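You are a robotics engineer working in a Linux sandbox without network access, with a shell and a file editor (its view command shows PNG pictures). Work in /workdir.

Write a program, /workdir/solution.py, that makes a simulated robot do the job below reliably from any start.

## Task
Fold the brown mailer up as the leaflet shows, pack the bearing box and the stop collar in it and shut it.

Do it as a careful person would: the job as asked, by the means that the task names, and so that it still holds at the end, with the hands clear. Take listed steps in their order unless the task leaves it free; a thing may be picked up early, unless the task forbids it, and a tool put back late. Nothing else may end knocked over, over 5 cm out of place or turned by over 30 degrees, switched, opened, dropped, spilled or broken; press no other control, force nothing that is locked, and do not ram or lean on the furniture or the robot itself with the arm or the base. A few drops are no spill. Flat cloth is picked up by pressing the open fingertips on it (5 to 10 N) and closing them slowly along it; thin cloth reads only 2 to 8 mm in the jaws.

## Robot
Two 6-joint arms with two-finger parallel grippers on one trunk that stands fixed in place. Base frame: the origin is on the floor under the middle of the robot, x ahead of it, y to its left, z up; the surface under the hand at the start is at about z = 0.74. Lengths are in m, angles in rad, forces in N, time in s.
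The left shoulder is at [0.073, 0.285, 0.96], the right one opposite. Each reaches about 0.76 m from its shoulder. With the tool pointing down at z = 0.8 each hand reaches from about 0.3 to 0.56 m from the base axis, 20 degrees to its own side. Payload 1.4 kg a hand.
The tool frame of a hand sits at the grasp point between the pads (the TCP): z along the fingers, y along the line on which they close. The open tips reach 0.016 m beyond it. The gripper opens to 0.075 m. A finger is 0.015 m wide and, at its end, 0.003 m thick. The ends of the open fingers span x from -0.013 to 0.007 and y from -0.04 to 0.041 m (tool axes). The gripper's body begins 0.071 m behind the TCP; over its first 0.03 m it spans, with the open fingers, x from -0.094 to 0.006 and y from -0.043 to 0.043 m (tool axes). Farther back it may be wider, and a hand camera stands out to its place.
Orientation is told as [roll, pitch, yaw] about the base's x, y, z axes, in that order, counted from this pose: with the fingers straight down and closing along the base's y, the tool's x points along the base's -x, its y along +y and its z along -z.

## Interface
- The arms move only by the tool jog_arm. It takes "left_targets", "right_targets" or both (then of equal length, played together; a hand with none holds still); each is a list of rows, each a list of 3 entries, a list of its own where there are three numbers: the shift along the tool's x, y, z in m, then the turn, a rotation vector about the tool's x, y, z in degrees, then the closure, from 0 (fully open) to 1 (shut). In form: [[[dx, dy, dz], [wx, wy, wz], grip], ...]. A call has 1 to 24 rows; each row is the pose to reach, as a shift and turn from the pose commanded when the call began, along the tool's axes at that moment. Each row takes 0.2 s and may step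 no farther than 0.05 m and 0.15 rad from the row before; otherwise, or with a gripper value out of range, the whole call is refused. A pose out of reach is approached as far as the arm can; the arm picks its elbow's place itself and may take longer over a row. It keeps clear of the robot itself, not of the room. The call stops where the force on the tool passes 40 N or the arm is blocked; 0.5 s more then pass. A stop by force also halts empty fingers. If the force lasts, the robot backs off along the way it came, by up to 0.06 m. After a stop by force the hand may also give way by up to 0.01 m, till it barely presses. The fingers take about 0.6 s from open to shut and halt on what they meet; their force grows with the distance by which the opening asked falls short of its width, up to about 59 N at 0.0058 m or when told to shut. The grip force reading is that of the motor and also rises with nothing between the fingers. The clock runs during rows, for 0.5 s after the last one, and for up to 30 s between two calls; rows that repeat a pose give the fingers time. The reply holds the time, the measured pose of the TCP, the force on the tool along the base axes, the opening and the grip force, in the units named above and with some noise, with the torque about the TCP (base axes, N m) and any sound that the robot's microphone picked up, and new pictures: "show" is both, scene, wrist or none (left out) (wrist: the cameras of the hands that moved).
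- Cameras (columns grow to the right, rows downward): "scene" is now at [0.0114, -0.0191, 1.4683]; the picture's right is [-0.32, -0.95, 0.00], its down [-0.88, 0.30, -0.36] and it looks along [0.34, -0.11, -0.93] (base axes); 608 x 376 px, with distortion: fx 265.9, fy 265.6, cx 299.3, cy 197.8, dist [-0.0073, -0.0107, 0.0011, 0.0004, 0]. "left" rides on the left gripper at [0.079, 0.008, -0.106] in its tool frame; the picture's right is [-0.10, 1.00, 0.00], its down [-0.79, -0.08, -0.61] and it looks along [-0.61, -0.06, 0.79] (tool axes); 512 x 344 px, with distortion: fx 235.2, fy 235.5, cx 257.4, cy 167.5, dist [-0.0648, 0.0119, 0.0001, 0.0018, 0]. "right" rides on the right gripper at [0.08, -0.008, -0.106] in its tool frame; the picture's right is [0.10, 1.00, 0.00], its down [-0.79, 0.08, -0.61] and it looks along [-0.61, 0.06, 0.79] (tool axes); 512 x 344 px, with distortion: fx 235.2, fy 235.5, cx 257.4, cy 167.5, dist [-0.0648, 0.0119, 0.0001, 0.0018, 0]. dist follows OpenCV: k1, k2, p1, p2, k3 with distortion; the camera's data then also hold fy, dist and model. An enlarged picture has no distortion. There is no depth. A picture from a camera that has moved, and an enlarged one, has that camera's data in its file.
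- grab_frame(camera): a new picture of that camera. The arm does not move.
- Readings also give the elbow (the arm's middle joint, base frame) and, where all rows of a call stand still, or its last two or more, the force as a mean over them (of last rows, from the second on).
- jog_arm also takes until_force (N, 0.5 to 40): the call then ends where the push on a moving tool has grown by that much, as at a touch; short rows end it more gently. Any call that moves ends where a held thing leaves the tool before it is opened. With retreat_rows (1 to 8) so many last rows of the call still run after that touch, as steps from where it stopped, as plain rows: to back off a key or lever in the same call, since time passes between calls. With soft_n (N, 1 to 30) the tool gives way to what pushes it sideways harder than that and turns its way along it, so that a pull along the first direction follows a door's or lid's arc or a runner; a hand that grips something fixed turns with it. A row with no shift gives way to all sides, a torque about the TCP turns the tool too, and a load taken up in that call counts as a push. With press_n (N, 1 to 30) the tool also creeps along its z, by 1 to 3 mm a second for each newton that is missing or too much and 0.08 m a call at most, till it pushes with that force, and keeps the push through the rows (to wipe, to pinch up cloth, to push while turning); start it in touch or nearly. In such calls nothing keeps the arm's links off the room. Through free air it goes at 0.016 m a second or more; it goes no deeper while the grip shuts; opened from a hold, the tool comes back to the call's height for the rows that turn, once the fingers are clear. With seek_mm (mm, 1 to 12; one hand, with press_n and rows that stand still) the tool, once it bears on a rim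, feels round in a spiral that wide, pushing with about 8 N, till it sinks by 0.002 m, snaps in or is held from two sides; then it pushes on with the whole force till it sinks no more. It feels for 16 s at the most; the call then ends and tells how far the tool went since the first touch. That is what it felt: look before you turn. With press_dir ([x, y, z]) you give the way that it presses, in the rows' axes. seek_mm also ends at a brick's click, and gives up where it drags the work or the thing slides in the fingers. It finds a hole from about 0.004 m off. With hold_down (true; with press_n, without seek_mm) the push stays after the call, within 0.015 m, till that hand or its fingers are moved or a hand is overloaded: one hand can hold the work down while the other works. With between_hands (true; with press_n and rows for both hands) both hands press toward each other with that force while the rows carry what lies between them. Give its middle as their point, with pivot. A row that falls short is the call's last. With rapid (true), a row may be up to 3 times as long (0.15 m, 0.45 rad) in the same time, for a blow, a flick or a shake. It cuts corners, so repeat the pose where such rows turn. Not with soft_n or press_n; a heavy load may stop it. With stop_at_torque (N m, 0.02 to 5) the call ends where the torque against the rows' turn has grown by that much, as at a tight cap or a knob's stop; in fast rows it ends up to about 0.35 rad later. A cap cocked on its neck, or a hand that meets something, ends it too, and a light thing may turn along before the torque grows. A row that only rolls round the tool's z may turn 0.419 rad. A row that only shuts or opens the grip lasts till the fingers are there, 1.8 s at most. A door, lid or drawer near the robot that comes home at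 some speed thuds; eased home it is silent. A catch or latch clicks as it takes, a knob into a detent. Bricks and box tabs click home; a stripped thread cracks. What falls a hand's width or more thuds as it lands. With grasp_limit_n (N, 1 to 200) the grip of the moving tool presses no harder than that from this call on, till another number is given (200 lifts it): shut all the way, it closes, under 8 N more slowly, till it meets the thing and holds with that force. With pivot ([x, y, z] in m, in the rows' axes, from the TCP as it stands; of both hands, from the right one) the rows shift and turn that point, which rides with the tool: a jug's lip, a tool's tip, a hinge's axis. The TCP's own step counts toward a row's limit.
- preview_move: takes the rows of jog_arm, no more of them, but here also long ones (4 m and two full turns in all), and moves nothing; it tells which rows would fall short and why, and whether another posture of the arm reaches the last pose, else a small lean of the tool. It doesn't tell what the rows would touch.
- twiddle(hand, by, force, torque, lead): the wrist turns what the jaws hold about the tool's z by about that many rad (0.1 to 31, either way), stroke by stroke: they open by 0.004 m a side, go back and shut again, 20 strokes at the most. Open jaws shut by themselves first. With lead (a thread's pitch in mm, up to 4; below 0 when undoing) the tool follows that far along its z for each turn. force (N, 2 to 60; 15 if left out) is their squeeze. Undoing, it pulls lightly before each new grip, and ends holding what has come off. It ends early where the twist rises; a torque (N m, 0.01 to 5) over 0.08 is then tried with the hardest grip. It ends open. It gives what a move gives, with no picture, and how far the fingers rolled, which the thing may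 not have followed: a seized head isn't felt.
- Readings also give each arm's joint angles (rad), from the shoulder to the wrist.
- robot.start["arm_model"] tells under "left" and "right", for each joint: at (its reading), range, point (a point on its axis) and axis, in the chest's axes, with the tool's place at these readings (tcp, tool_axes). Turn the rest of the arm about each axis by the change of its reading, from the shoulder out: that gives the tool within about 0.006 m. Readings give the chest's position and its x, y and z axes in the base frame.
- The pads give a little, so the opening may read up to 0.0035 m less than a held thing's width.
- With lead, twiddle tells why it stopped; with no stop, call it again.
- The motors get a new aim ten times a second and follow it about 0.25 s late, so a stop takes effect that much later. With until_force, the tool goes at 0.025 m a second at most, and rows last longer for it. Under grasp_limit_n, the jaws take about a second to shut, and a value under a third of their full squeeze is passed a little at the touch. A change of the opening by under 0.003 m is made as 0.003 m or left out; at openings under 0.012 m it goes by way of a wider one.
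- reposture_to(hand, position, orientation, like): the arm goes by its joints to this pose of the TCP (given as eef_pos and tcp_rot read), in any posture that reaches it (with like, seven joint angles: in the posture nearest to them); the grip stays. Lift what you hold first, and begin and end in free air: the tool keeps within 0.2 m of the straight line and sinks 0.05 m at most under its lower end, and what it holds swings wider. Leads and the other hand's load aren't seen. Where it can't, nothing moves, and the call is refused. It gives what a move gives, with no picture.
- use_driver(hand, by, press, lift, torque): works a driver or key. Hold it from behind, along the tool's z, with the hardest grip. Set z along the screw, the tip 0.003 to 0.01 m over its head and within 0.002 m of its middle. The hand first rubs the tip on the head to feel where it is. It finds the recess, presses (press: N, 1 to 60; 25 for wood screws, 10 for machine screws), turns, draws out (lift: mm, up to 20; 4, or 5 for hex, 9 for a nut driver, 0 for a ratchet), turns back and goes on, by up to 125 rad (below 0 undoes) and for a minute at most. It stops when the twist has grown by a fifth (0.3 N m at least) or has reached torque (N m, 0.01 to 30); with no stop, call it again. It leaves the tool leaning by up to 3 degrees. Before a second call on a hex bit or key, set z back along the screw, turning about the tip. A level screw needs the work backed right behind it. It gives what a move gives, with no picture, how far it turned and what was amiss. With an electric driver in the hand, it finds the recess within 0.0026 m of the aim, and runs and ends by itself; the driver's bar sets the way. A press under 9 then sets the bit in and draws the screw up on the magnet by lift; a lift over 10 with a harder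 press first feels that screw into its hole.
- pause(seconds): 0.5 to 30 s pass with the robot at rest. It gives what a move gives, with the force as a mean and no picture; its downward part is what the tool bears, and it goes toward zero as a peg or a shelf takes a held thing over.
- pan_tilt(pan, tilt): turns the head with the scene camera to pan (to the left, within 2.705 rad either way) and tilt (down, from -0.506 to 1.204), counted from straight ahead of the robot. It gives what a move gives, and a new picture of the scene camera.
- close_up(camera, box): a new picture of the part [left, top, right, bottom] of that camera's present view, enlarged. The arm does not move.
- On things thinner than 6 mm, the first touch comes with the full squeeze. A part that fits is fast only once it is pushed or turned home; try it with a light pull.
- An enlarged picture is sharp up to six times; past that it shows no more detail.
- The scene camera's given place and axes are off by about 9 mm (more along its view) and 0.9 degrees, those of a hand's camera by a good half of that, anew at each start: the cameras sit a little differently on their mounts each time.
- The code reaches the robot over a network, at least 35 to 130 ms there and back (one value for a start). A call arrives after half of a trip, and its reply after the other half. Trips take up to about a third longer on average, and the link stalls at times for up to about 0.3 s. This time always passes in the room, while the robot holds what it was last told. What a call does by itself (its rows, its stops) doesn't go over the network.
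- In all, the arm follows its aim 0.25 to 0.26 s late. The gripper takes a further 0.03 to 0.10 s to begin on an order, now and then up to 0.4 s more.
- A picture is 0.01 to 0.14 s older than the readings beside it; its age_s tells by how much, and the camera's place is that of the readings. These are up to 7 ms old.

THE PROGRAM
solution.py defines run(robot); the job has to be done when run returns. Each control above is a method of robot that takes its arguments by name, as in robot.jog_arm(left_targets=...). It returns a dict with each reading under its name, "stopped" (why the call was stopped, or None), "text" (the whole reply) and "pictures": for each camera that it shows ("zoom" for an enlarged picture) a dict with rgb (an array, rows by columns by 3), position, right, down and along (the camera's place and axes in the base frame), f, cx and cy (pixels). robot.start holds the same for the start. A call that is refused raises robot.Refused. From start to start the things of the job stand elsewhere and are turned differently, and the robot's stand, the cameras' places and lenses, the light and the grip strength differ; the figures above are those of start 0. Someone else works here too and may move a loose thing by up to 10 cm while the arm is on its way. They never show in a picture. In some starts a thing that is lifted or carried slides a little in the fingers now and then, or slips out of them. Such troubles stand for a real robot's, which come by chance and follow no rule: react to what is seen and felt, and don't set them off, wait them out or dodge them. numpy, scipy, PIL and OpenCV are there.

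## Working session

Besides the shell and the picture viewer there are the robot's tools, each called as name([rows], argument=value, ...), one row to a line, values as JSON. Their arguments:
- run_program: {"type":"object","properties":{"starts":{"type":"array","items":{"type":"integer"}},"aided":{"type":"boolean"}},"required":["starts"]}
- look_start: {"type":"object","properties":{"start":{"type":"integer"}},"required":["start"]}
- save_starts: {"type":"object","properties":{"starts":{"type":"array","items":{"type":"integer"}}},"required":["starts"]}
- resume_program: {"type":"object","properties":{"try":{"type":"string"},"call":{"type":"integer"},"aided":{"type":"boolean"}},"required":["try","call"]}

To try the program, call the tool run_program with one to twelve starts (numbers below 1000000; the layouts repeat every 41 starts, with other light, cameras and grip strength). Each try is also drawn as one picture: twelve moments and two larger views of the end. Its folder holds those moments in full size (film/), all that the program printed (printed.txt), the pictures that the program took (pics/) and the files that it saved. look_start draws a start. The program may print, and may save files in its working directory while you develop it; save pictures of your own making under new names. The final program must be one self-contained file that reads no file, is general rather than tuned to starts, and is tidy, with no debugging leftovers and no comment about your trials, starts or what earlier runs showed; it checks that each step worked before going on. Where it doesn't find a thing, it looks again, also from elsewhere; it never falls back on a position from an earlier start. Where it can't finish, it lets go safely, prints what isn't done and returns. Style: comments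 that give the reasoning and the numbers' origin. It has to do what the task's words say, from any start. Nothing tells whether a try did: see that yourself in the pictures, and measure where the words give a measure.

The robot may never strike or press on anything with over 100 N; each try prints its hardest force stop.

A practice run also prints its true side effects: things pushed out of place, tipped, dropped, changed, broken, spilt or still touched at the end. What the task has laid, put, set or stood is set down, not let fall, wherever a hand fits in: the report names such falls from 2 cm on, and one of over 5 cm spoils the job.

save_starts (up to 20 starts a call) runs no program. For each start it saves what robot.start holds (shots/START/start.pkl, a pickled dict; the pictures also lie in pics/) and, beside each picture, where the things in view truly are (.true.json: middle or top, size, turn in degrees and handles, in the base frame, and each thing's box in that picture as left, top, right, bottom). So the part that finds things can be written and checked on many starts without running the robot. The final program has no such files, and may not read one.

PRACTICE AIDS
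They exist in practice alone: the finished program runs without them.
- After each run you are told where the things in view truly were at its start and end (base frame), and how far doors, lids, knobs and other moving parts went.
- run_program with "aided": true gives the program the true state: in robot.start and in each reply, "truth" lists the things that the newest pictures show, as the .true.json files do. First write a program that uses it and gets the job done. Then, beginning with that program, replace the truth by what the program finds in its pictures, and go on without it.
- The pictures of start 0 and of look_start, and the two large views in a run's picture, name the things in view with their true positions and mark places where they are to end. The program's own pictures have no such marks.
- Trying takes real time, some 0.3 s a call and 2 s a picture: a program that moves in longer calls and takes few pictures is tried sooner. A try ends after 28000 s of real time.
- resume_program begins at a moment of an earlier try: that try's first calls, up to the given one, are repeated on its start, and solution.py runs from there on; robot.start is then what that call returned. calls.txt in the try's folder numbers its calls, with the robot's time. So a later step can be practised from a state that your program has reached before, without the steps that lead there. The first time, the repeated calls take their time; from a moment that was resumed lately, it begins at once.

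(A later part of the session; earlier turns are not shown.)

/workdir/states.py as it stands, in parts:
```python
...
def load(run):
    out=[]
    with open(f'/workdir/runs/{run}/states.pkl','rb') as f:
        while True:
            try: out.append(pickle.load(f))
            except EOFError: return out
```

run_program(starts=[18,11,13], aided=true)

```text
start 18: the program ran to its end; ended at 52 s after 22 calls; force stops 0; side effects: spares mailer front is still touched; picture: runs/015_start18/film.png
truly, at the start (base frame, m): brown mailer middle [0.4, -0.054, 0.741], turned -75.0 degrees; bearing box middle [0.478, 0.237, 0.749], turned 67.0 degrees; brown mailer inside top [0.404, -0.053, 0.743], turned -75.0 degrees; stop collar middle [0.357, -0.361, 0.748], turned 18.0 degrees; brown mailer left wall top middle [0.359, 0.1, 0.741], turned to 0.0 degrees (shut 90.0, open 0.0); brown mailer left outer wall middle [0.368, 0.067, 0.741], turned to -0.0 degrees (shut 90.0, open 0.0); brown mailer left inner wall middle [0.35, 0.133, 0.741], turned to 0.0 degrees (shut 90.0, open 0.0); brown mailer left front ear middle [0.287, 0.034, 0.741], turned to -0.0 degrees (shut 90.0, open 0.0); brown mailer left back ear middle [0.454, 0.08, 0.741], turned to 0.0 degrees (shut 90.0, open 0.0); brown mailer front wall middle [0.316, -0.077, 0.741], turned to 0.0 degrees (shut 90.0, open 0.0); brown mailer right front ear middle [0.347, -0.188, 0.741], turned to -0.0 degrees (shut 90.0, open 0.0); brown mailer back wall middle [0.485, -0.031, 0.741], turned to -0.0 degrees (shut 90.0, open 0.0); brown mailer left lid wing middle [0.542, 0.093, 0.741], turned to 0.0 degrees (shut 90.0, open 0.0); brown mailer right outer wall middle [0.433, -0.175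, 0.741], turned to -0.0 degrees (shut 90.0, open 0.0); brown mailer right wall top middle [0.442, -0.208, 0.741], turned to 0.0 degrees (shut 90.0, open 0.0); brown mailer right inner wall middle [0.451, -0.241, 0.741], turned to 0.0 degrees (shut 90.0, open 0.0)
truly, at the end (base frame, m): brown mailer middle [0.403, -0.06, 0.742], turned -74.0 degrees; bearing box middle [0.478, 0.237, 0.749], turned 67.0 degrees; brown mailer inside top [0.407, -0.058, 0.743], turned -74.0 degrees; brown mailer right front ear middle [0.349, -0.185, 0.761], turned to 51.6 degrees (shut 90.0, open 0.0); brown mailer left front ear middle [0.289, 0.027, 0.742], turned to 0.0 degrees (shut 90.0, open 0.0); brown mailer front wall middle [0.319, -0.083, 0.741], turned to 0.0 degrees (shut 90.0, open 0.0); brown mailer left outer wall middle [0.369, 0.061, 0.742], turned to 0.0 degrees (shut 90.0, open 0.0); brown mailer right outer wall middle [0.437, -0.18, 0.742], turned to 0.0 degrees (shut 90.0, open 0.0); brown mailer left wall top middle [0.36, 0.094, 0.742], turned to -0.0 degrees (shut 90.0, open 0.0); brown mailer right wall top middle [0.447, -0.213, 0.742], turned to -0.0 degrees (shut 90.0, open 0.0); brown mailer right inner wall middle [0.456, -0.246, 0.742], turned to -0.0 degrees (shut 90.0, open 0.0); brown mailer left inner wall middle [0.35, 0.127, 0.742], turned to -0.0 degrees (shut 90.0, open 0.0); brown mailer left back ear middle [0.455, 0.075, 0.742], turned to 0.0 degrees (shut 90.0, open 0.0); brown mailer back wall middle [0.488, -0.036, 0.742], turned to -0.0 degrees (shut 90.0, open 0.0); brown mailer right back ear middle [0.518, -0.147, 0.742], turned to 0.0 degrees (shut 90.0, open 0.0); brown mailer left lid wing middle [0.543, 0.089, 0.742], turned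 to 0.0 degrees (shut 90.0, open 0.0)
truly, parts that move: brown mailer left wall top turns from 90 (shut) to 0 (open) degrees: 0 at the start, 0 to 0 on the way, -0 at the end; brown mailer left outer wall turns from 90 (shut) to 0 (open) degrees: -0 at the start, -0 to -0 on the way, 0 at the end; brown mailer left inner wall turns from 90 (shut) to 0 (open) degrees: 0 at the start, 0 to 0 on the way, -0 at the end; brown mailer left front ear turns from 90 (shut) to 0 (open) degrees: -0 at the start, -0 to -0 on the way, 0 at the end; brown mailer left back ear turns from 90 (shut) to 0 (open) degrees: 0 at the start, 0 to 0 on the way, 0 at the end; brown mailer front wall turns from 90 (shut) to 0 (open) degrees: 0 at the start, 0 to 0 on the way, 0 at the end; brown mailer right front ear turns from 90 (shut) to 0 (open) degrees: -0 at the start, -0 to 172 on the way, 51.6 at the end; brown mailer back wall turns from 90 (shut) to 0 (open) degrees: -0 at the start, -0 to -0 on the way, -0 at the end

start 11: the program ran to its end; ended at 55 s after 23 calls; force stops 0; side effects: spares mailer front is still touched; picture: runs/015_start11/film.png
truly, at the start (base frame, m): brown mailer middle [0.365, -0.149, 0.741], turned -114.0 degrees; bearing box middle [0.504, 0.157, 0.749], turned 55.0 degrees; brown mailer inside top [0.369, -0.151, 0.743], turned -114.0 degrees; stop collar middle [0.347, -0.423, 0.748], turned 145.0 degrees; brown mailer right outer wall middle [0.314, -0.263, 0.741], turned to -0.0 degrees (shut 90.0, open 0.0); brown mailer right wall top middle [0.299, -0.295, 0.741], turned to 0.0 degrees (shut 90.0, open 0.0); brown mailer right front ear middle [0.239, -0.218, 0.741], turned to -0.0 degrees (shut 90.0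, open 0.0); brown mailer right inner wall middle [0.285, -0.326, 0.741], turned to 0.0 degrees (shut 90.0, open 0.0); brown mailer right back ear middle [0.397, -0.29, 0.741], turned to 0.0 degrees (shut 90.0, open 0.0); brown mailer front wall middle [0.285, -0.113, 0.741], turned to 0.0 degrees (shut 90.0, open 0.0); brown mailer back wall middle [0.446, -0.185, 0.741], turned to -0.0 degrees (shut 90.0, open 0.0); brown mailer right lid wing middle [0.481, -0.317, 0.741], turned to 0.0 degrees (shut 90.0, open 0.0); brown mailer lid middle [0.524, -0.221, 0.741], turned to -0.0 degrees (shut 90.0, open 0.0); brown mailer left outer wall middle [0.417, -0.035, 0.741], turned to -0.0 degrees (shut 90.0, open 0.0); brown mailer left front ear middle [0.333, -0.009, 0.741], turned to -0.0 degrees (shut 90.0, open 0.0); brown mailer left back ear middle [0.491, -0.08, 0.741], turned to 0.0 degrees (shut 90.0, open 0.0)
truly, at the end (base frame, m): brown mailer middle [0.365, -0.149, 0.742], turned -114.0 degrees; bearing box middle [0.504, 0.157, 0.749], turned 55.0 degrees; brown mailer inside top [0.369, -0.151, 0.743], turned -114.0 degrees; stop collar middle [0.347, -0.423, 0.748], turned 145.0 degrees; brown mailer front wall middle [0.285, -0.113, 0.741], turned to -0.0 degrees (shut 90.0, open 0.0); brown mailer left front ear middle [0.333, -0.009, 0.742], turned to 0.0 degrees (shut 90.0, open 0.0); brown mailer left outer wall middle [0.417, -0.035, 0.742], turned to 0.0 degrees (shut 90.0, open 0.0); brown mailer left wall top middle [0.431, -0.004, 0.742], turned to -0.0 degrees (shut 90.0, open 0.0); brown mailer right front ear middle [0.239, -0.219, 0.742], turned to 0.0 degrees (shut 90.0, open 0.0); brown mailer left inner wall middle [0.445, 0.028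, 0.742], turned to -0.0 degrees (shut 90.0, open 0.0); brown mailer right outer wall middle [0.314, -0.263, 0.742], turned to -0.0 degrees (shut 90.0, open 0.0); brown mailer back wall middle [0.446, -0.186, 0.742], turned to -0.0 degrees (shut 90.0, open 0.0); brown mailer left back ear middle [0.491, -0.08, 0.742], turned to 0.0 degrees (shut 90.0, open 0.0); brown mailer right wall top middle [0.3, -0.295, 0.742], turned to 0.0 degrees (shut 90.0, open 0.0); brown mailer right back ear middle [0.397, -0.29, 0.742], turned to -0.0 degrees (shut 90.0, open 0.0); brown mailer right inner wall middle [0.286, -0.326, 0.742], turned to 0.0 degrees (shut 90.0, open 0.0)
truly, parts that move: brown mailer right outer wall turns from 90 (shut) to 0 (open) degrees: -0 at the start, -0 to -0 on the way, -0 at the end; brown mailer right wall top turns from 90 (shut) to 0 (open) degrees: 0 at the start, 0 to 0 on the way, 0 at the end; brown mailer right front ear turns from 90 (shut) to 0 (open) degrees: -0 at the start, -0 to -0 on the way, 0 at the end; brown mailer right inner wall turns from 90 (shut) to 0 (open) degrees: 0 at the start, 0 to 0 on the way, 0 at the end; brown mailer right back ear turns from 90 (shut) to 0 (open) degrees: 0 at the start, 0 to 0 on the way, -0 at the end; brown mailer front wall turns from 90 (shut) to 0 (open) degrees: 0 at the start, 0 to 0 on the way, -0 at the end; brown mailer back wall turns from 90 (shut) to 0 (open) degrees: -0 at the start, -0 to -0 on the way, -0 at the end; brown mailer right lid wing turns from 90 (shut) to 0 (open) degrees: 0 at the start, 0 to 0 on the way, 0 at the end

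start 13: the program crashed; ended at 7 s after 5 calls; force stops 0; side effects: spares mailer front is still touched; picture: runs/015_start13/film.png
truly, at the start (base frame, m): brown mailer middle [0.474, -0.04, 0.741], turned -48.0 degrees; bearing box middle [0.405, 0.27, 0.749], turned 171.0 degrees; brown mailer inside top [0.477, -0.037, 0.743], turned -48.0 degrees; stop collar middle [0.517, -0.263, 0.748], turned 5.0 degrees; brown mailer left inner wall middle [0.343, 0.103, 0.741], turned to 0.0 degrees (shut 90.0, open 0.0); brown mailer left wall top middle [0.366, 0.078, 0.741], turned to 0.0 degrees (shut 90.0, open 0.0); brown mailer left outer wall middle [0.39, 0.052, 0.741], turned to -0.0 degrees (shut 90.0, open 0.0); brown mailer left front ear middle [0.333, -0.014, 0.741], turned to -0.0 degrees (shut 90.0, open 0.0); brown mailer left back ear middle [0.461, 0.103, 0.741], turned to 0.0 degrees (shut 90.0, open 0.0); brown mailer left lid wing middle [0.532, 0.156, 0.741], turned to 0.0 degrees (shut 90.0, open 0.0); brown mailer front wall middle [0.41, -0.099, 0.741], turned to 0.0 degrees (shut 90.0, open 0.0); brown mailer back wall middle [0.539, 0.02, 0.741], turned to -0.0 degrees (shut 90.0, open 0.0); brown mailer lid middle [0.603, 0.078, 0.741], turned to -0.0 degrees (shut 90.0, open 0.0); brown mailer right front ear middle [0.488, -0.183, 0.741], turned to -0.0 degrees (shut 90.0, open 0.0); brown mailer right outer wall middle [0.559, -0.132, 0.741], turned to -0.0 degrees (shut 90.0, open 0.0); brown mailer tuck flap middle [0.664, 0.134, 0.741], turned to -0.0 degrees (shut 90.0, open 0.0)
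truly, at the end (base frame, m): brown mailer middle [0.478, -0.044, 0.742], turned -47.0 degrees; bearing box middle [0.405, 0.27, 0.749], turned 171.0 degrees; brown mailer inside top [0.481, -0.041, 0.743], turned -47.0 degrees; stop collar middle [0.517, -0.263, 0.748], turned 5.0 degrees; brown mailer front wall middle [0.414, -0.104, 0.741], turned to -0.0 degrees (shut 90.0, open 0.0); brown mailer left front ear middle [0.336, -0.019, 0.742], turned to 0.0 degrees (shut 90.0, open 0.0); brown mailer left outer wall middle [0.393, 0.048, 0.742], turned to 0.0 degrees (shut 90.0, open 0.0); brown mailer left wall top middle [0.369, 0.073, 0.742], turned to -0.0 degrees (shut 90.0, open 0.0); brown mailer right front ear middle [0.494, -0.187, 0.742], turned to 0.0 degrees (shut 90.0, open 0.0); brown mailer left inner wall middle [0.345, 0.098, 0.742], turned to -0.0 degrees (shut 90.0, open 0.0); brown mailer back wall middle [0.543, 0.017, 0.742], turned to -0.0 degrees (shut 90.0, open 0.0); brown mailer left back ear middle [0.463, 0.1, 0.742], turned to 0.0 degrees (shut 90.0, open 0.0); brown mailer right outer wall middle [0.564, -0.135, 0.742], turned to 0.0 degrees (shut 90.0, open 0.0); brown mailer right wall top middle [0.588, -0.16, 0.742], turned to -0.0 degrees (shut 90.0, open 0.0); brown mailer right back ear middle [0.62, -0.068, 0.742], turned to 0.0 degrees (shut 90.0, open 0.0); brown mailer right inner wall middle [0.611, -0.185, 0.742], turned to -0.0 degrees (shut 90.0, open 0.0)
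truly, parts that move: brown mailer left inner wall turns from 90 (shut) to 0 (open) degrees: 0 at the start, 0 to 0 on the way, -0 at the end; brown mailer left wall top turns from 90 (shut) to 0 (open) degrees: 0 at the start, 0 to 0 on the way, -0 at the end; brown mailer left outer wall turns from 90 (shut) to 0 (open) degrees: -0 at the start, -0 to -0 on the way, 0 at the end; brown mailer left front ear turns from 90 (shut) to 0 (open) degrees: -0 at the start, -0 to -0 on the way, 0 at the end; brown mailer left back ear turns from 90 (shut) to 0 (open) degrees: 0 at the start, 0 to 0 on the way, 0 at the end; brown mailer left lid wing turns from 90 (shut) to 0 (open) degrees: 0 at the start, 0 to 0 on the way, 0 at the end; brown mailer front wall turns from 90 (shut) to 0 (open) degrees: 0 at the start, 0 to 0 on the way, -0 at the end; brown mailer back wall turns from 90 (shut) to 0 (open) degrees: -0 at the start, -0 to -0 on the way, -0 at the end
Traceback (most recent call last):
  File "solution.py", line 9, in run
    off,e=catch(x,h,(141,u),(1,0),R,g=.6)
          ~~~~~^^^^^^^^^^^^^^^^^^^^^^^^^^
  File "/workdir/ex.py", line 35, in catch
    if repo: b.repo(h,*P(s+80*Z)[:2])
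             ~~~~~~^^^^^^^^^^^^^^^^^^
  File "/workdir/lib.py", line 47, in repo
    return s.call('reposture_to',hand=h,position=[float(x) for x in p],orientation=[float(x) for x in R2rpy(R)],like=[float(x) for x in j_of(h,q)])
           ~~~~~~^^^^^^^^^^^^^^^^^^^^^^^^^^^^^^^^^^^^^^^^^^^^^^^^^^^^^^^^^^^^^^^^^^^^^^^^^^^^^^^^^^^^^^^^^^^^^^^^^^^^^^^^^^^^^^^^^^^^^^^^^^^^^^^^^^
  File "/workdir/lib.py", line 28, in call
    try: r=getattr(s.r,name)(**k)
           ~~~~~~~~~~~~~~~~~^^^^^
Refused: it found no way there; nothing moved
```

```bash
cd /workdir; for d in $(ls -d runs/* | tail -3); do echo $d; tr -s ' ' < $d/log.txt | sed 's/| M.*//'; done
```

```text
runs/015_start11
4 hold l [-38.5 -83.9 4.2] F [-0.5 -0.2 16.1] 
6 table r [151.5 -82.1 7. ] F [ 0.2 -0.5 0.7] 
7 seek r [130. -85. 18.7] F [ 0.4 -0.7 0.5] 
8 edge r [116. -77.6 35.7] F [ 0.4 0.4 -0.9] 
9 edge r [ 88.4 -62.8 57.8] F [ 0.6 -0.3 0.5] 
11 lift r [ 50.7 -56.8 115.3] F [ 0.6 -0.5 0. ] 
12 rel r [ 83.4 -55.5 134. ] F [-0.1 1.3 -0.4] 
13 under r [ 80.5 -65.4 76. ] F [ 0.2 -1.3 0.7] 
14 top90 r [ 42.1 -62.9 113. ] F [ 1. -0.8 0.2] 
15 rel r [ 73.3 -61.7 88.3] F [0.3 0.1 0.3] 
16 top175 r [ 1.6 -62.8 88.9] F [ 0.2 -0.8 0.6] 
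17 rel r [ 73. -62.9 84.9] F [-1.3 -0.5 -0.5] 
18 top180 r [ -1.3 -63.7 79.4] F [-0.1 1.2 0.8] 
19 pressed r [ 22.9 -70.4 70.9] F [ 0.4 -0.3 -0. ] 
20 rel r [ 73.5 -62.2 88.6] F [-0.5 0.6 0.3] 
21 unfold r [ 72.7 -63.2 86.5] F [ 0.4 -0.7 0.7] 
22 rel r [ 18.7 -64.2 106.3] F [0.8 0.1 0.1] 
runs/015_start13
4 hold l [-34. -85.7 4.8] F [-8.3 -0.1 24.4] 
REACH right [151. -83. 80.] -0.38 [ 0.1654 1.3647 0.2402 1.7326 -0.2908 -0.6053]
runs/015_start18
4 hold l [-32.4 -83.8 8. ] F [-4.1 -0.3 20. ] 
6 table r [151.4 -81.5 -0. ] F [-0.3 -1. 6. ] 
7 seek r [146.1 -81.1 0.5] F [4.7 1.6 4.7] 
8 edge r [146.1 -81.8 0.7] F [ 2.4 -0.4 0.2] 
9 edge r [145.1 -81.9 0.9] F [6.4 0.2 1.9] 
10 lift r [129.7 -81.3 38.3] F [6. 0.4 4.4] RFE=46 
11 rel r [166.3 -81.6 43.3] F [-1.7 -1.7 0.8] RFE=20 
12 under r [144.2 -82.6 3.1] F [ 2.9 -0.1 0.9] RFE=19 
13 top90 r [105. -82.5 37.9] F [ 1.2 0.7 -0.4] RFE=80 
14 rel r [133.3 -82.7 16.3] F [-0.2 0.1 0.9] RFE=45 
15 top175 r [ 62.3 -80.7 18.9] F [1. 0.8 0.9] RFE=154 
16 rel r [130.8 -82.6 13.4] F [ 0.6 0.4 -0.1] RFE=80 
17 top180 r [ 58.3 -80.5 9.7] F [-0.2 -0.5 0.8] RFE=169 
18 pressed r [ 60.2 -80.6 6.9] F [ 0.2 -1.2 8.7] RFE=172 
19 rel r [129.4 -83.7 16.4] F [ 1. -1.2 0.3] RFE=96 
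20 unfold r [130.3 -83.1 15.6] F [-0.3 -0.3 0.3] RFE=20 
21 rel r [ 76.5 -82.4 34.7] F [ 0.4 1.4 -0.6] RFE=52 
```

```bash
cd /workdir && ls && wc -l *.py && cat kin.py lib.py ex.py
```

```text
__pycache__
ex.py
kin.py
lib.py
mont.py
pics
rr
runs
shots
solution.py
start0
states.py
v
   41 ex.py
   40 kin.py
  126 lib.py
   16 mont.py
   27 solution.py
    7 states.py
  257 total
import numpy as np
from scipy.spatial.transform import Rotation as Ro
R0=np.diag([-1.,1.,-1.])
def rx(a): c,s=np.cos(a),np.sin(a); return np.array([[1,0,0],[0,c,-s],[0,s,c]])
def ry(a): c,s=np.cos(a),np.sin(a); return np.array([[c,0,s],[0,1,0],[-s,0,c]])
def rz(a): c,s=np.cos(a),np.sin(a); return np.array([[c,-s,0],[s,c,0],[0,0,1]])
def rpy2R(e): return rz(e[2])@ry(e[1])@rx(e[0])@R0
def R2rpy(R): return Ro.from_matrix(R@R0).as_euler('xyz')
SIDE={'left':1,'right':-1}
LO=np.array([-2.583,-1.536,0.035,-1.536,-1.536,-2.059]); HI=np.array([2.583,2.059,3.054,1.536,1.536,2.059])
def q_of(hand,j):
    s=-SIDE[hand]
    return np.array([s*j[0],j[1],j[3],j[4],s*(j[5]-np.pi/2),s*j[6]])
def j_of(hand,q):
    s=-SIDE[hand]
    return [s*q[0],q[1],0.,q[2],q[3],s*q[4]+np.pi/2,s*q[5]]
def fk(hand,q,full=False):
    p=np.array([.06,.3*SIDE[hand],.96]); R=rz(q[0]); pts=[p]; ax=[R[:,2]]
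    p=p+R@[.02,0,0]; pts.append(p); ax.append(R[:,1]); R=R@ry(q[1])
    p=p+R@[0,0,.264]; pts.append(p); ax.append(R[:,1]); R=R@ry(q[2])
    p=p+R@[-.06,0,.245]; pts.append(p); ax.append(R[:,1]); R=R@ry(q[3])
    p=p+R@[0,0,.074]; pts.append(p); ax.append(R[:,0]); R=R@rx(q[4])
    pts.append(p); ax.append(R[:,2]); R=R@rz(q[5])
    p=p+R@[.044,0,.1663]
    return (p,R,np.array(pts),np.array(ax)) if full else (p,R)
def jac(hand,q):
    p,R,P,A=fk(hand,q,True)
    return np.vstack([np.cross(A,p-P).T,A.T])
def ik(hand,p,R):
    """returns q, margin (rad; <0 out of reach)"""
    w=p+R@[-.044,0,-.1663]-[.06,.3*SIDE[hand],.96]
    q1=np.arctan2(w[1],w[0]); M=rz(-q1)@R
    q5=np.arcsin(np.clip(-M[1,2],-1,1)); phi=np.arctan2(M[0,2],M[2,2])%(2*np.pi); q6=np.arctan2(M[1,0],M[1,1])
    u=np.hypot(w[0],w[1])-.02-.074*np.sin(phi); v=w[2]-.074*np.cos(phi)
    a,b=.264,np.hypot(.06,.245); off=np.arctan2(.06,.245)
    c=(u*u+v*v-a*a-b*b)/(2*a*b); e=np.arccos(np.clip(c,-1,1))
    q2=np.arctan2(u,v)-np.arctan2(b*np.sin(e),a+b*np.cos(e)); q3=e+off
    q=np.array([q1,q2,q3,(phi-q2-q3+np.pi)%(2*np.pi)-np.pi,q5,q6])
    m=min((q-LO).min(),(HI-q).min(),e-0.25 if abs(c)<1 else -abs(c)+0.75)
    return q,m
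import numpy as np, cv2, json, pickle, os, time
from kin import *
from scipy.spatial.transform import Rotation as Ro
np.set_printoptions(precision=4,suppress=True,linewidth=200)
_log=None
def log(*a):
    global _log
    if _log is None: _log=open('log.txt','a')
    print(*a,file=_log,flush=True)
def unit(v): v=np.asarray(v,float); return v/np.linalg.norm(v)
def frame(z,x):
    z=unit(z); x=np.asarray(x,float); x=unit(x-z*(x@z)); return np.column_stack([x,np.cross(z,x),z])
def rotvec(R): return Ro.from_matrix(R).as_rotvec()
def expv(v): return Ro.from_rotvec(v).as_matrix()
class Bot:
    def __init__(s,robot):
        s.r=robot; s.last=robot.start; s.n=0; s.truth={}; s.cmd={}; s.grip={}
        s.note(robot.start); s.n=0
        for h in SIDE:
            s.cmd[h]=s.pose(h); s.grip[h]=float(np.clip(1-s.last[h+'_grip_width']/.075,0,1))
    def note(s,r):
        s.n+=1
        if 'left_eef_pos' in r: s.last=r
        for t in r.get('truth') or []: s.truth[t['name'].replace('brown mailer ','')]=t
        s.fresh=[t['name'].replace('brown mailer ','') for t in r.get('truth') or []]
        return r
    def call(s,name,**k):
        try: r=getattr(s.r,name)(**k)
        except s.r.Refused:
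            s.n+=1; raise
        s.note(r); s.snap(); return r
    def snap(s):
        with open('states.pkl','ab') as f: pickle.dump((s.n,{k:v for k,v in s.__dict__.items() if k not in('r','last')},{k:v for k,v in s.last.items() if k not in('pictures','text','arm_model','truth')}),f)
    def restore(s,run,n):
        with open(f'/workdir/runs/{run}/states.pkl','rb') as f:
            while True:
                try: m,d,l=pickle.load(f)
                except EOFError: break
                if m<=n: keep=(m,d,l)
        assert keep[0]==n,keep[0]
        s.__dict__.update(keep[1]); s.last=keep[2]; s.snap()
    def pose(s,h): return np.array(s.last[h+'_eef_pos']),rpy2R(s.last[h+'_tcp_rot'])
    def force(s,h): return np.array(s.last.get(h+'_mean force',s.last[h+'_contact_force']))
    def repo(s,h,p,R):
        q,m=ik(h,np.asarray(p,float),R)
        s.cmd[h]=(np.array(p,float),R)
        return s.call('reposture_to',hand=h,position=[float(x) for x in p],orientation=[float(x) for x in R2rpy(R)],like=[float(x) for x in j_of(h,q)])
    def move(s,step=0.02,turn=0.12,settle=0,show=None,**k):
        """left=[(p,R,grip),...]; waypoints of both hands are played together"""
        W={h:k.pop(h) for h in SIDE if k.get(h) is not None}
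        W={h:(w if isinstance(w,list) else [w]) for h,w in W.items()}
        cur={h:(*s.cmd[h],s.grip[h]) for h in W}; rows={h:[] for h in W}
        for i in range(max(len(w) for w in W.values())):
            tg={}
            for h in W:
                w=W[h][min(i,len(W[h])-1)]
                tg[h]=(np.asarray(w[0],float) if w[0] is not None else cur[h][0], w[1] if len(w)>1 and w[1] is not None else cur[h][1], w[2] if len(w)>2 and w[2] is not None else cur[h][2])
            n=max(max(int(np.ceil(np.linalg.norm(tg[h][0]-cur[h][0])/step-1e-6)),int(np.ceil(np.linalg.norm(rotvec(tg[h][1]@cur[h][1].T))/turn-1e-6)),1) for h in W)
            for h in W:
                v=rotvec(tg[h][1]@cur[h][1].T)
                for j in range(1,n+1):
                    f=j/n; rows[h].append((cur[h][0]+f*(tg[h][0]-cur[h][0]),expv(v*f)@cur[h][1],cur[h][2]+f*(tg[h][2]-cur[h][2])))
            cur=tg
        for h in W: rows[h]+= [rows[h][-1]]*settle
        N=len(next(iter(rows.values())))
        for a in range(0,N,24):
            arg={}
            for h in W:
                p0,Rc=s.cmd[h]
                arg[h+'_targets']=[[(Rc.T@(p-p0)).tolist(),np.degrees(rotvec(Rc.T@R)).tolist(),float(g)] for p,R,g in rows[h][a:a+24]]
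                e=rows[h][a:a+24][-1]; s.cmd[h]=e[:2]; s.grip[h]=e[2]
            if show and a+24>=N: arg['show']=show
            r=s.call('jog_arm',**arg,**k)
            if r['stopped']:
                log('STOP',s.n,r['stopped'])
                for h in W: s.cmd[h]=s.pose(h)
                s.snap(); break
        return r
    def zoom(s,cam,box,name=None):
        r=s.call('close_up',camera=cam,box=[int(round(x)) for x in box]); P=r['pictures']['zoom']
        if name: cv2.imwrite(f'{s.n:03d}_{name}.png',P['rgb'][:,:,::-1])
        return P
    def grab(s,cam,name=None):
        P=s.call('grab_frame',camera=cam)['pictures'][cam]
        if name: cv2.imwrite(f'{s.n:03d}_{name}.png',P['rgb'][:,:,::-1])
        return P
    def look(s,p,half,name):
        C=s.scene; u=project(C,np.asarray(p,float)[None])[0]; d=(np.asarray(p)-C['position'])@C['along']; w=half*C['f']/d
        return s.zoom('scene',[max(u[0]-w,0),max(u[1]-w*.62,0),min(u[0]+w,607),min(u[1]+w*.62,375)],name)
    def head(s,pan,tilt):
        P=s.call('pan_tilt',pan=pan,tilt=tilt)['pictures']['scene']; s.scene={k:v for k,v in P.items() if k!='rgb'}; s.snap(); return P
    def angles(s):
        ab=lambda n:''.join(w[0] for w in n.split()).upper() if ' ' in n else n
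        return ' '.join(f"{ab(n)}={s.truth[n]['now']:.0f}" for n in sorted(s.fresh) if 'now' in s.truth[n] and abs(s.truth[n]['now'])>0.4)+f" | M {s.truth['brown mailer']['centre']} {s.truth['brown mailer']['yaw']} tilt {s.truth['brown mailer']['tilt']}"
def camR(C): return np.column_stack([C['right'],C['down'],C['along']])
def project(C,X):
    Y=(X-C['position'])@camR(C); x=Y[:,0]/Y[:,2]; y=Y[:,1]/Y[:,2]
    if C.get('dist') is not None:
        k1,k2,p1,p2,k3=C['dist']; r=x*x+y*y; g=1+k1*r+k2*r*r+k3*r**3
        x,y=x*g+2*p1*x*y+p2*(r+2*x*x),y*g+p1*(r+2*y*y)+2*p2*x*y
    return np.column_stack([C['cx']+C['f']*x,C['cy']+C.get('fy',C['f'])*y])
def rays(C,U):
    U=np.asarray(U,float).reshape(-1,2)
    K=np.array([[C['f'],0,C['cx']],[0,C.get('fy',C['f']),C['cy']],[0,0,1]])
    n=cv2.undistortPointsIter(U.reshape(-1,1,2),K,np.array(C['dist'] if C.get('dist') is not None else np.zeros(5),float),None,None,(3,30,1e-9)).reshape(-1,2)
    return np.column_stack([n,np.ones(len(n))])@camR(C).T
def onplane(C,U,z):
    d=rays(C,U); return C['position']+d*((z-C['position'][2])/d[:,2])[:,None]
def ortho(C,T,x0,x1,y0,y1,res,z=0.003):
    """top view in the frame T=(origin,R); row 0 is y1"""
    xs=np.arange(x0,x1,res); ys=np.arange(y1,y0,-res); X,Y=np.meshgrid(xs,ys)
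    P=np.column_stack([X.ravel(),Y.ravel(),np.full(X.size,z)])@T[1].T+T[0]
    U=project(C,P).astype(np.float32).reshape(*X.shape,2)
    return cv2.remap(C['rgb'],U[...,0],U[...,1],cv2.INTER_CUBIC)
def loadpic(path):
    C=json.load(open(path.replace('.png','.json')))
    for k in('position','right','down','along'): C[k]=np.array(C[k])
    C['rgb']=cv2.imread(path)[:,:,::-1].copy(); return C
KP=np.array([80,80,80,10,10,10.])
def loaded(h,p,R,at,F):
    """command pose so that the tool stands at (p,R) while its point `at` exerts F"""
    F=np.asarray(F,float)
    if not F.any(): return p,R
    q,m=ik(h,p,R); J=jac(h,q)
    dq=J.T@np.r_[F,np.cross(at-p,F)]/KP; d=J@dq
    return p+d[:3],expv(d[3:])@R
from lib import *
class X:
    def __init__(s,b,O,yaw): s.b=b; s.O=np.array(O); s.M=rz(np.radians(yaw))
    def W(s,*v): return s.O+s.M@(np.array(v,float).ravel()/1000.)
    def D(s,*v): return s.M@unit(np.array(v,float).ravel())
    def pose(s,h,pt,R,off=(0,0,16),F=(0,0,0),g=None):
        at=s.W(pt); p=at-R@np.array(off)/1000.
        m=ik(h,p,R)[1]
        if m<0.02: log('REACH',h,pt,round(m,2),ik(h,p,R)[0])
        return (*loaded(h,p,R,at,s.M@np.array(F,float)),g)
    def at(s,h,off=(0,0,16)):
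        p,R=s.b.pose(h); return s.M.T@(p+R@np.array(off)/1000.-s.O)*1000
    def st(s,h,tag='',off=(0,0,16)):
        log(s.b.n,tag,h[0],np.round(s.at(h,off),1),'F',np.round(s.M.T@s.b.force(h),1),s.b.angles())
    def look(s,pt,half,name='s'): return s.b.look(s.W(pt),half/1000.,name)
def true_frame(b):
    T=b.truth; m=T['brown mailer']; c=np.array(m['centre'][:2]); a=np.radians(m['yaw']); num=den=0
    for n,d in (('lid',90),('tuck flap',90),('left inner wall',180),('right inner wall',0),('left wall top',180),('right wall top',0),('left outer wall',180),('right outer wall',0),('back wall',90),('front wall',-90)):
        t=T.get(n)
        if t and n in b.fresh:
            v=np.array(t['centre'][:2])-c; e=(np.arctan2(v[1],v[0])-np.radians(d)-a+np.pi/2)%np.pi-np.pi/2
            if abs(e)<.05: num+=e*(v@v); den+=v@v
    return X(b,[*c,.74],np.degrees(a+num/max(den,1e-9)))
def hold(x,h,pt,R,g=1,F=15,off=(0,0,16),repo=True):
    b=x.b; pt=np.array([pt[0],pt[1],3.])
    if repo: b.repo(h,*x.pose(h,pt+[0,0,100],R,off)[:2])
    b.move(**{h:[x.pose(h,pt+[0,0,20],R,off,g=g),x.pose(h,pt-[0,0,6],R,off)]},settle=1)
    pt=x.at(h,off); b.move(**{h:x.pose(h,pt,R,off,(0,0,-F))},step=.01,settle=1); x.st(h,'hold',off)
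def catch(x,h,edge,out,R,g=0,Fh=7,repo=True,gap=10):
    """outer finger to the edge; returns off, contact point"""
    b=x.b; out=np.array([out[0],out[1],0.]); edge=np.array([edge[0],edge[1],0.]); Z=np.array([0,0,1.])
    off=(0,37.5*(1-g)*np.sign(R[:,1]@x.D(out)),16)
    P=lambda pt,F=(0,0,0): x.pose(h,pt,R,off,F,g)
    s=edge+gap*out
    if repo: b.repo(h,*P(s+80*Z)[:2])
    b.move(**{h:[P(s+15*Z),P(s-8*Z)]},settle=1); x.st(h,'table',off)
    z0=x.at(h,off)[2]; edge=edge+z0*Z
    b.move(**{h:[P(s+(z0-2)*Z),P(edge-12*out-3*Z)]},step=.004,settle=1); x.st(h,'seek',off)
    for F in (4,Fh):
        e=x.at(h,off); b.move(**{h:P(e,-F*out-1.5*Z)},step=.004,settle=1); x.st(h,'edge',off)
    return off,x.at(h,off)
```

View /workdir/start0/pics/000_scene.png

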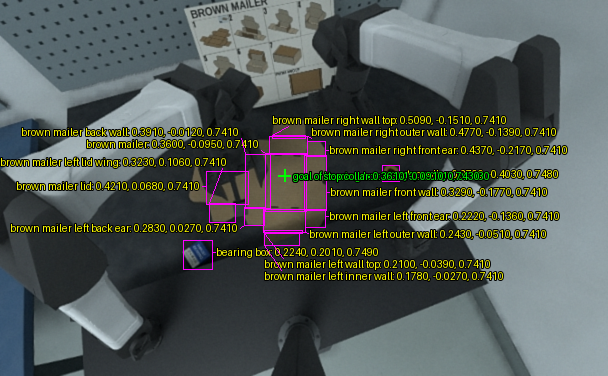

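```bash
cd /workdir && ls v runs shots/0 shots/0/pics | head -100; cat solution.py; python3 - <<'E'
import json,glob
for s in range(20):
    T={}
    for f in glob.glob(f'shots/{s}/pics/*.true.json'):
        d=json.load(open(f))
        d=d if isinstance(d,list) else d.get('things',d)
        for t in d: T[t['name']]=t
    m=T.get('brown mailer'); 
    print(s,m['centre'][:2],m['yaw'],'| box',T.get('bearing box',{}).get('centre'),T.get('bearing box',{}).get('yaw'),'| collar',T.get('stop collar',{}).get('centre'), [k for k in T if 'mailer' not in k and k not in('bearing box','stop collar')])
E
```

```text
runs:
002_start7
003_start9
004_start9
005_start9
006_start9
007_start9
008_start9
009_start17
010_start17
011_start17
012_start17
013_start17
014_start17
015_start11
015_start13
015_start18

shots/0:
pics
start.pkl

shots/0/pics:
000_left.json
000_left.png
000_left.true.json
000_right.json
000_right.png
000_right.true.json
000_scene.json
000_scene.png
000_scene.true.json

v:
m.png
import sys; sys.path.insert(0,'/workdir')
from ex import *
def run(robot):
    b=Bot(robot); b.head(0,1.2); x=true_frame(b); D=x.D
    RL=frame(D(.6,.1,-1),D(0,-1,0))
    hold(x,'left',(-40,-83),RL)
    h='right'; t=np.radians(20)
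    R=frame(D(-np.sin(t),0,-np.cos(t)),D(0,-1,0)); u=-83
    off,e=catch(x,h,(141,u),(1,0),R,g=.6)
    P=lambda pt,F=(0,0,0),g=.6: x.pose(h,pt,R,off,F,g)
    L=51
    def arc(a,r,F=0,T=0,dn=1.5):
        a=np.radians(a); d=np.array([np.cos(a),0,np.sin(a)]); n=np.array([-np.sin(a),0,np.cos(a)])
        return e+[-L,0,1.5]+r*d-dn*n,-F*d+T*n
    b.move(right=[P(*arc(a,L,8,1.2)) for a in np.arange(2.5,60.1,2.5)],step=.02); x.st(h,'lift',off)
    e2=x.at(h,off)
    b.move(right=[P(e2),P(e2+[35,0,5])],step=.006,settle=0); x.st(h,f'rel',off)
    off=(0,0,16); P=lambda pt,F=(0,0,0),g=1: x.pose(h,pt,R,off,F,g)
    b.move(right=[P(arc(30,90)[0]),P(arc(3,70)[0]),P(arc(5,42)[0])],step=.01); x.st(h,'under')
    for top,F in ((90,0),(175,0),(180,10)):
        A=list(range(15,top+1,15))
        b.move(right=[P(arc(a,38,dn=4)[0]) for a in A],step=.015,settle=1); x.st(h,f'top{top}')
        if F: b.move(right=P(x.at(h),(0,0,-F)),settle=5); x.st(h,'pressed')
        b.move(right=[P(arc(a,38,dn=4)[0]) for a in A[::-2]+[25]],step=.02,settle=1); x.st(h,f'rel')
    b.move(right=[P(arc(30,80)[0]),P(arc(90,80)[0]),P(arc(125,60)[0]),P(arc(115,38)[0])]+[P(arc(a,38,dn=-4)[0]) for a in (90,70,50,30,10)],step=.015,settle=1); x.st(h,'unfold')
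    b.move(right=[P(arc(a,38,dn=-4)[0]) for a in (30,50,70,90,115)],step=.015,settle=1); x.st(h,'rel')
    b.head(2.5,0)
0 [0.36, -0.095] -21.0 | box [0.224, 0.201, 0.749] -160.0 | collar [0.279, -0.403, 0.748] []
1 [0.28, -0.018] -105.0 | box [0.327, 0.3, 0.749] 162.0 | collar [0.461, -0.359, 0.748] []
2 [0.293, -0.071] -122.0 | box [0.292, 0.217, 0.749] -45.0 | collar [0.341, -0.411, 0.748] []
3 [0.406, 0.012] -102.0 | box [0.53, 0.283, 0.749] -60.0 | collar [0.351, -0.25, 0.748] []
4 [0.382, -0.137] 38.0 | box [0.399, 0.26, 0.749] 148.0 | collar [0.259, -0.421, 0.748] []
5 [0.248, 0.018] -114.0 | box [0.2, 0.354, 0.749] -53.0 | collar [0.353, -0.4, 0.748] []
6 [0.464, -0.056] -77.0 | box [0.56, 0.208, 0.749] 81.0 | collar [0.616, -0.388, 0.748] []
7 [0.308, -0.181] -106.0 | box [0.233, 0.237, 0.749] 11.0 | collar [0.466, -0.489, 0.748] []
8 [0.38, -0.196] -69.0 | box [0.391, 0.217, 0.749] 128.0 | collar [0.55, -0.389, 0.748] []
9 [0.342, 0.016] -96.0 | box [0.442, 0.244, 0.749] -58.0 | collar [0.455, -0.201, 0.748] []
10 [0.396, -0.187] -63.0 | box [0.382, 0.179, 0.749] -88.0 | collar [0.41, -0.451, 0.748] []
11 [0.365, -0.149] -114.0 | box [0.504, 0.157, 0.749] 55.0 | collar [0.347, -0.423, 0.748] []
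12 [0.314, -0.164] -148.0 | box [0.252, 0.066, 0.749] 45.0 | collar [0.25, -0.473, 0.748] []
13 [0.474, -0.04] -48.0 | box [0.405, 0.27, 0.749] 171.0 | collar [0.517, -0.263, 0.748] []
14 [0.541, -0.015] 137.0 | box [0.402, 0.22, 0.749] -139.0 | collar [0.383, -0.338, 0.748] []
15 [0.259, -0.116] -60.0 | box [0.312, 0.119, 0.749] 51.0 | collar [0.243, -0.358, 0.748] []
16 [0.481, 0.015] -65.0 | box [0.53, 0.336, 0.749] 149.0 | collar [0.475, -0.233, 0.748] []
17 [0.416, -0.052] -105.0 | box [0.534, 0.222, 0.749] 45.0 | collar [0.528, -0.239, 0.748] []
18 [0.4, -0.054] -75.0 | box [0.478, 0.237, 0.749] 67.0 | collar [0.357, -0.361, 0.748] []
19 [0.452, 0.017] -118.0 | box [0.379, 0.386, 0.749] -52.0 | collar [0.551, -0.345, 0.748] []
```

```bash
cd /workdir && ls pics runs/002_start7 runs/003_start9 runs/003_start9/pics runs/015_start18; python3 - <<'E'
import json
d=json.load(open('shots/17/pics/000_scene.true.json'))
for t in d: print(t)
E
cat mont.py rr
```

```text
pics:

runs/002_start7:
blank.png
calls.txt
film
film.png
leaf.png
leaf1.png
leaf2.png
leaf3.png
leaf4.png
pics
printed.txt
solution.py

runs/003_start9:
calls.txt
film
film.png
pics
printed.txt
solution.py

runs/003_start9/pics:
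000_left.json
000_left.png
000_right.json
000_right.png
000_scene.json
000_scene.png
004_left.json
004_left.png
004_scene.json
004_scene.png
005_right.json
005_right.png
006_zoom.json
006_zoom.png
007_zoom.json
007_zoom.png

runs/015_start18:
calls.txt
film
film.png
log.txt
pics
printed.txt
solution.py
states.pkl
time_s
things
#!/usr/bin/env python3
"""mont.py cols scale files... -> v/m.png"""
import sys,cv2,numpy as np,os
cols=int(sys.argv[1]); sc=float(sys.argv[2]); fs=sys.argv[3:]
ims=[]
for f in fs:
    im=cv2.imread(f)
    if im is None: print('missing',f); continue
    if os.environ.get('G'): im=(255*(im/255.)**float(os.environ['G'])).astype(np.uint8)
    im=cv2.resize(im,None,fx=sc,fy=sc,interpolation=cv2.INTER_AREA if sc<1 else cv2.INTER_CUBIC)
    cv2.putText(im,os.path.basename(f)[:-4],(3,14),0,0.45,(0,255,255),1); ims.append(im)
H=max(i.shape[0] for i in ims); W=max(i.shape[1] for i in ims)
rows=(len(ims)+cols-1)//cols
out=np.zeros((rows*H,cols*W,3),np.uint8)
for k,i in enumerate(ims): out[k//cols*H:k//cols*H+i.shape[0],k%cols*W:k%cols*W+i.shape[1]]=i
cv2.imwrite('/workdir/v/m.png',out)
#!/bin/bash
# show log of the newest run and montage of its saved pictures
d=$(ls -d /workdir/runs/*/ | tail -1); cd $d; echo $d; tr -s ' ' < log.txt | sed 's/tilt 0$//; s/\[ /[/g' | tail -${3:-60}
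rm -f /workdir/v/m.png; ls [0-9]*.png >/dev/null 2>&1 && G=0.6 /workdir/mont.py ${1:-3} ${2:-.7} [0-9]*.png; date +%d.%H:%M
```

```bash
cd /workdir && ./mont.py 2 1 runs/002_start7/leaf1.png runs/002_start7/leaf2.png runs/002_start7/leaf3.png runs/002_start7/leaf4.png; ls runs/015_start18/things; cat runs/015_start18/time_s; python3 - <<'E'
import json
d=json.load(open('/workdir/shots/17/pics/000_scene.true.json'))
for t in d: print(t)
E
```

```text
time_s
thingsls: cannot access 'runs/015_start18/things': No such file or directory
cat: runs/015_start18/time_s: No such file or directory
```

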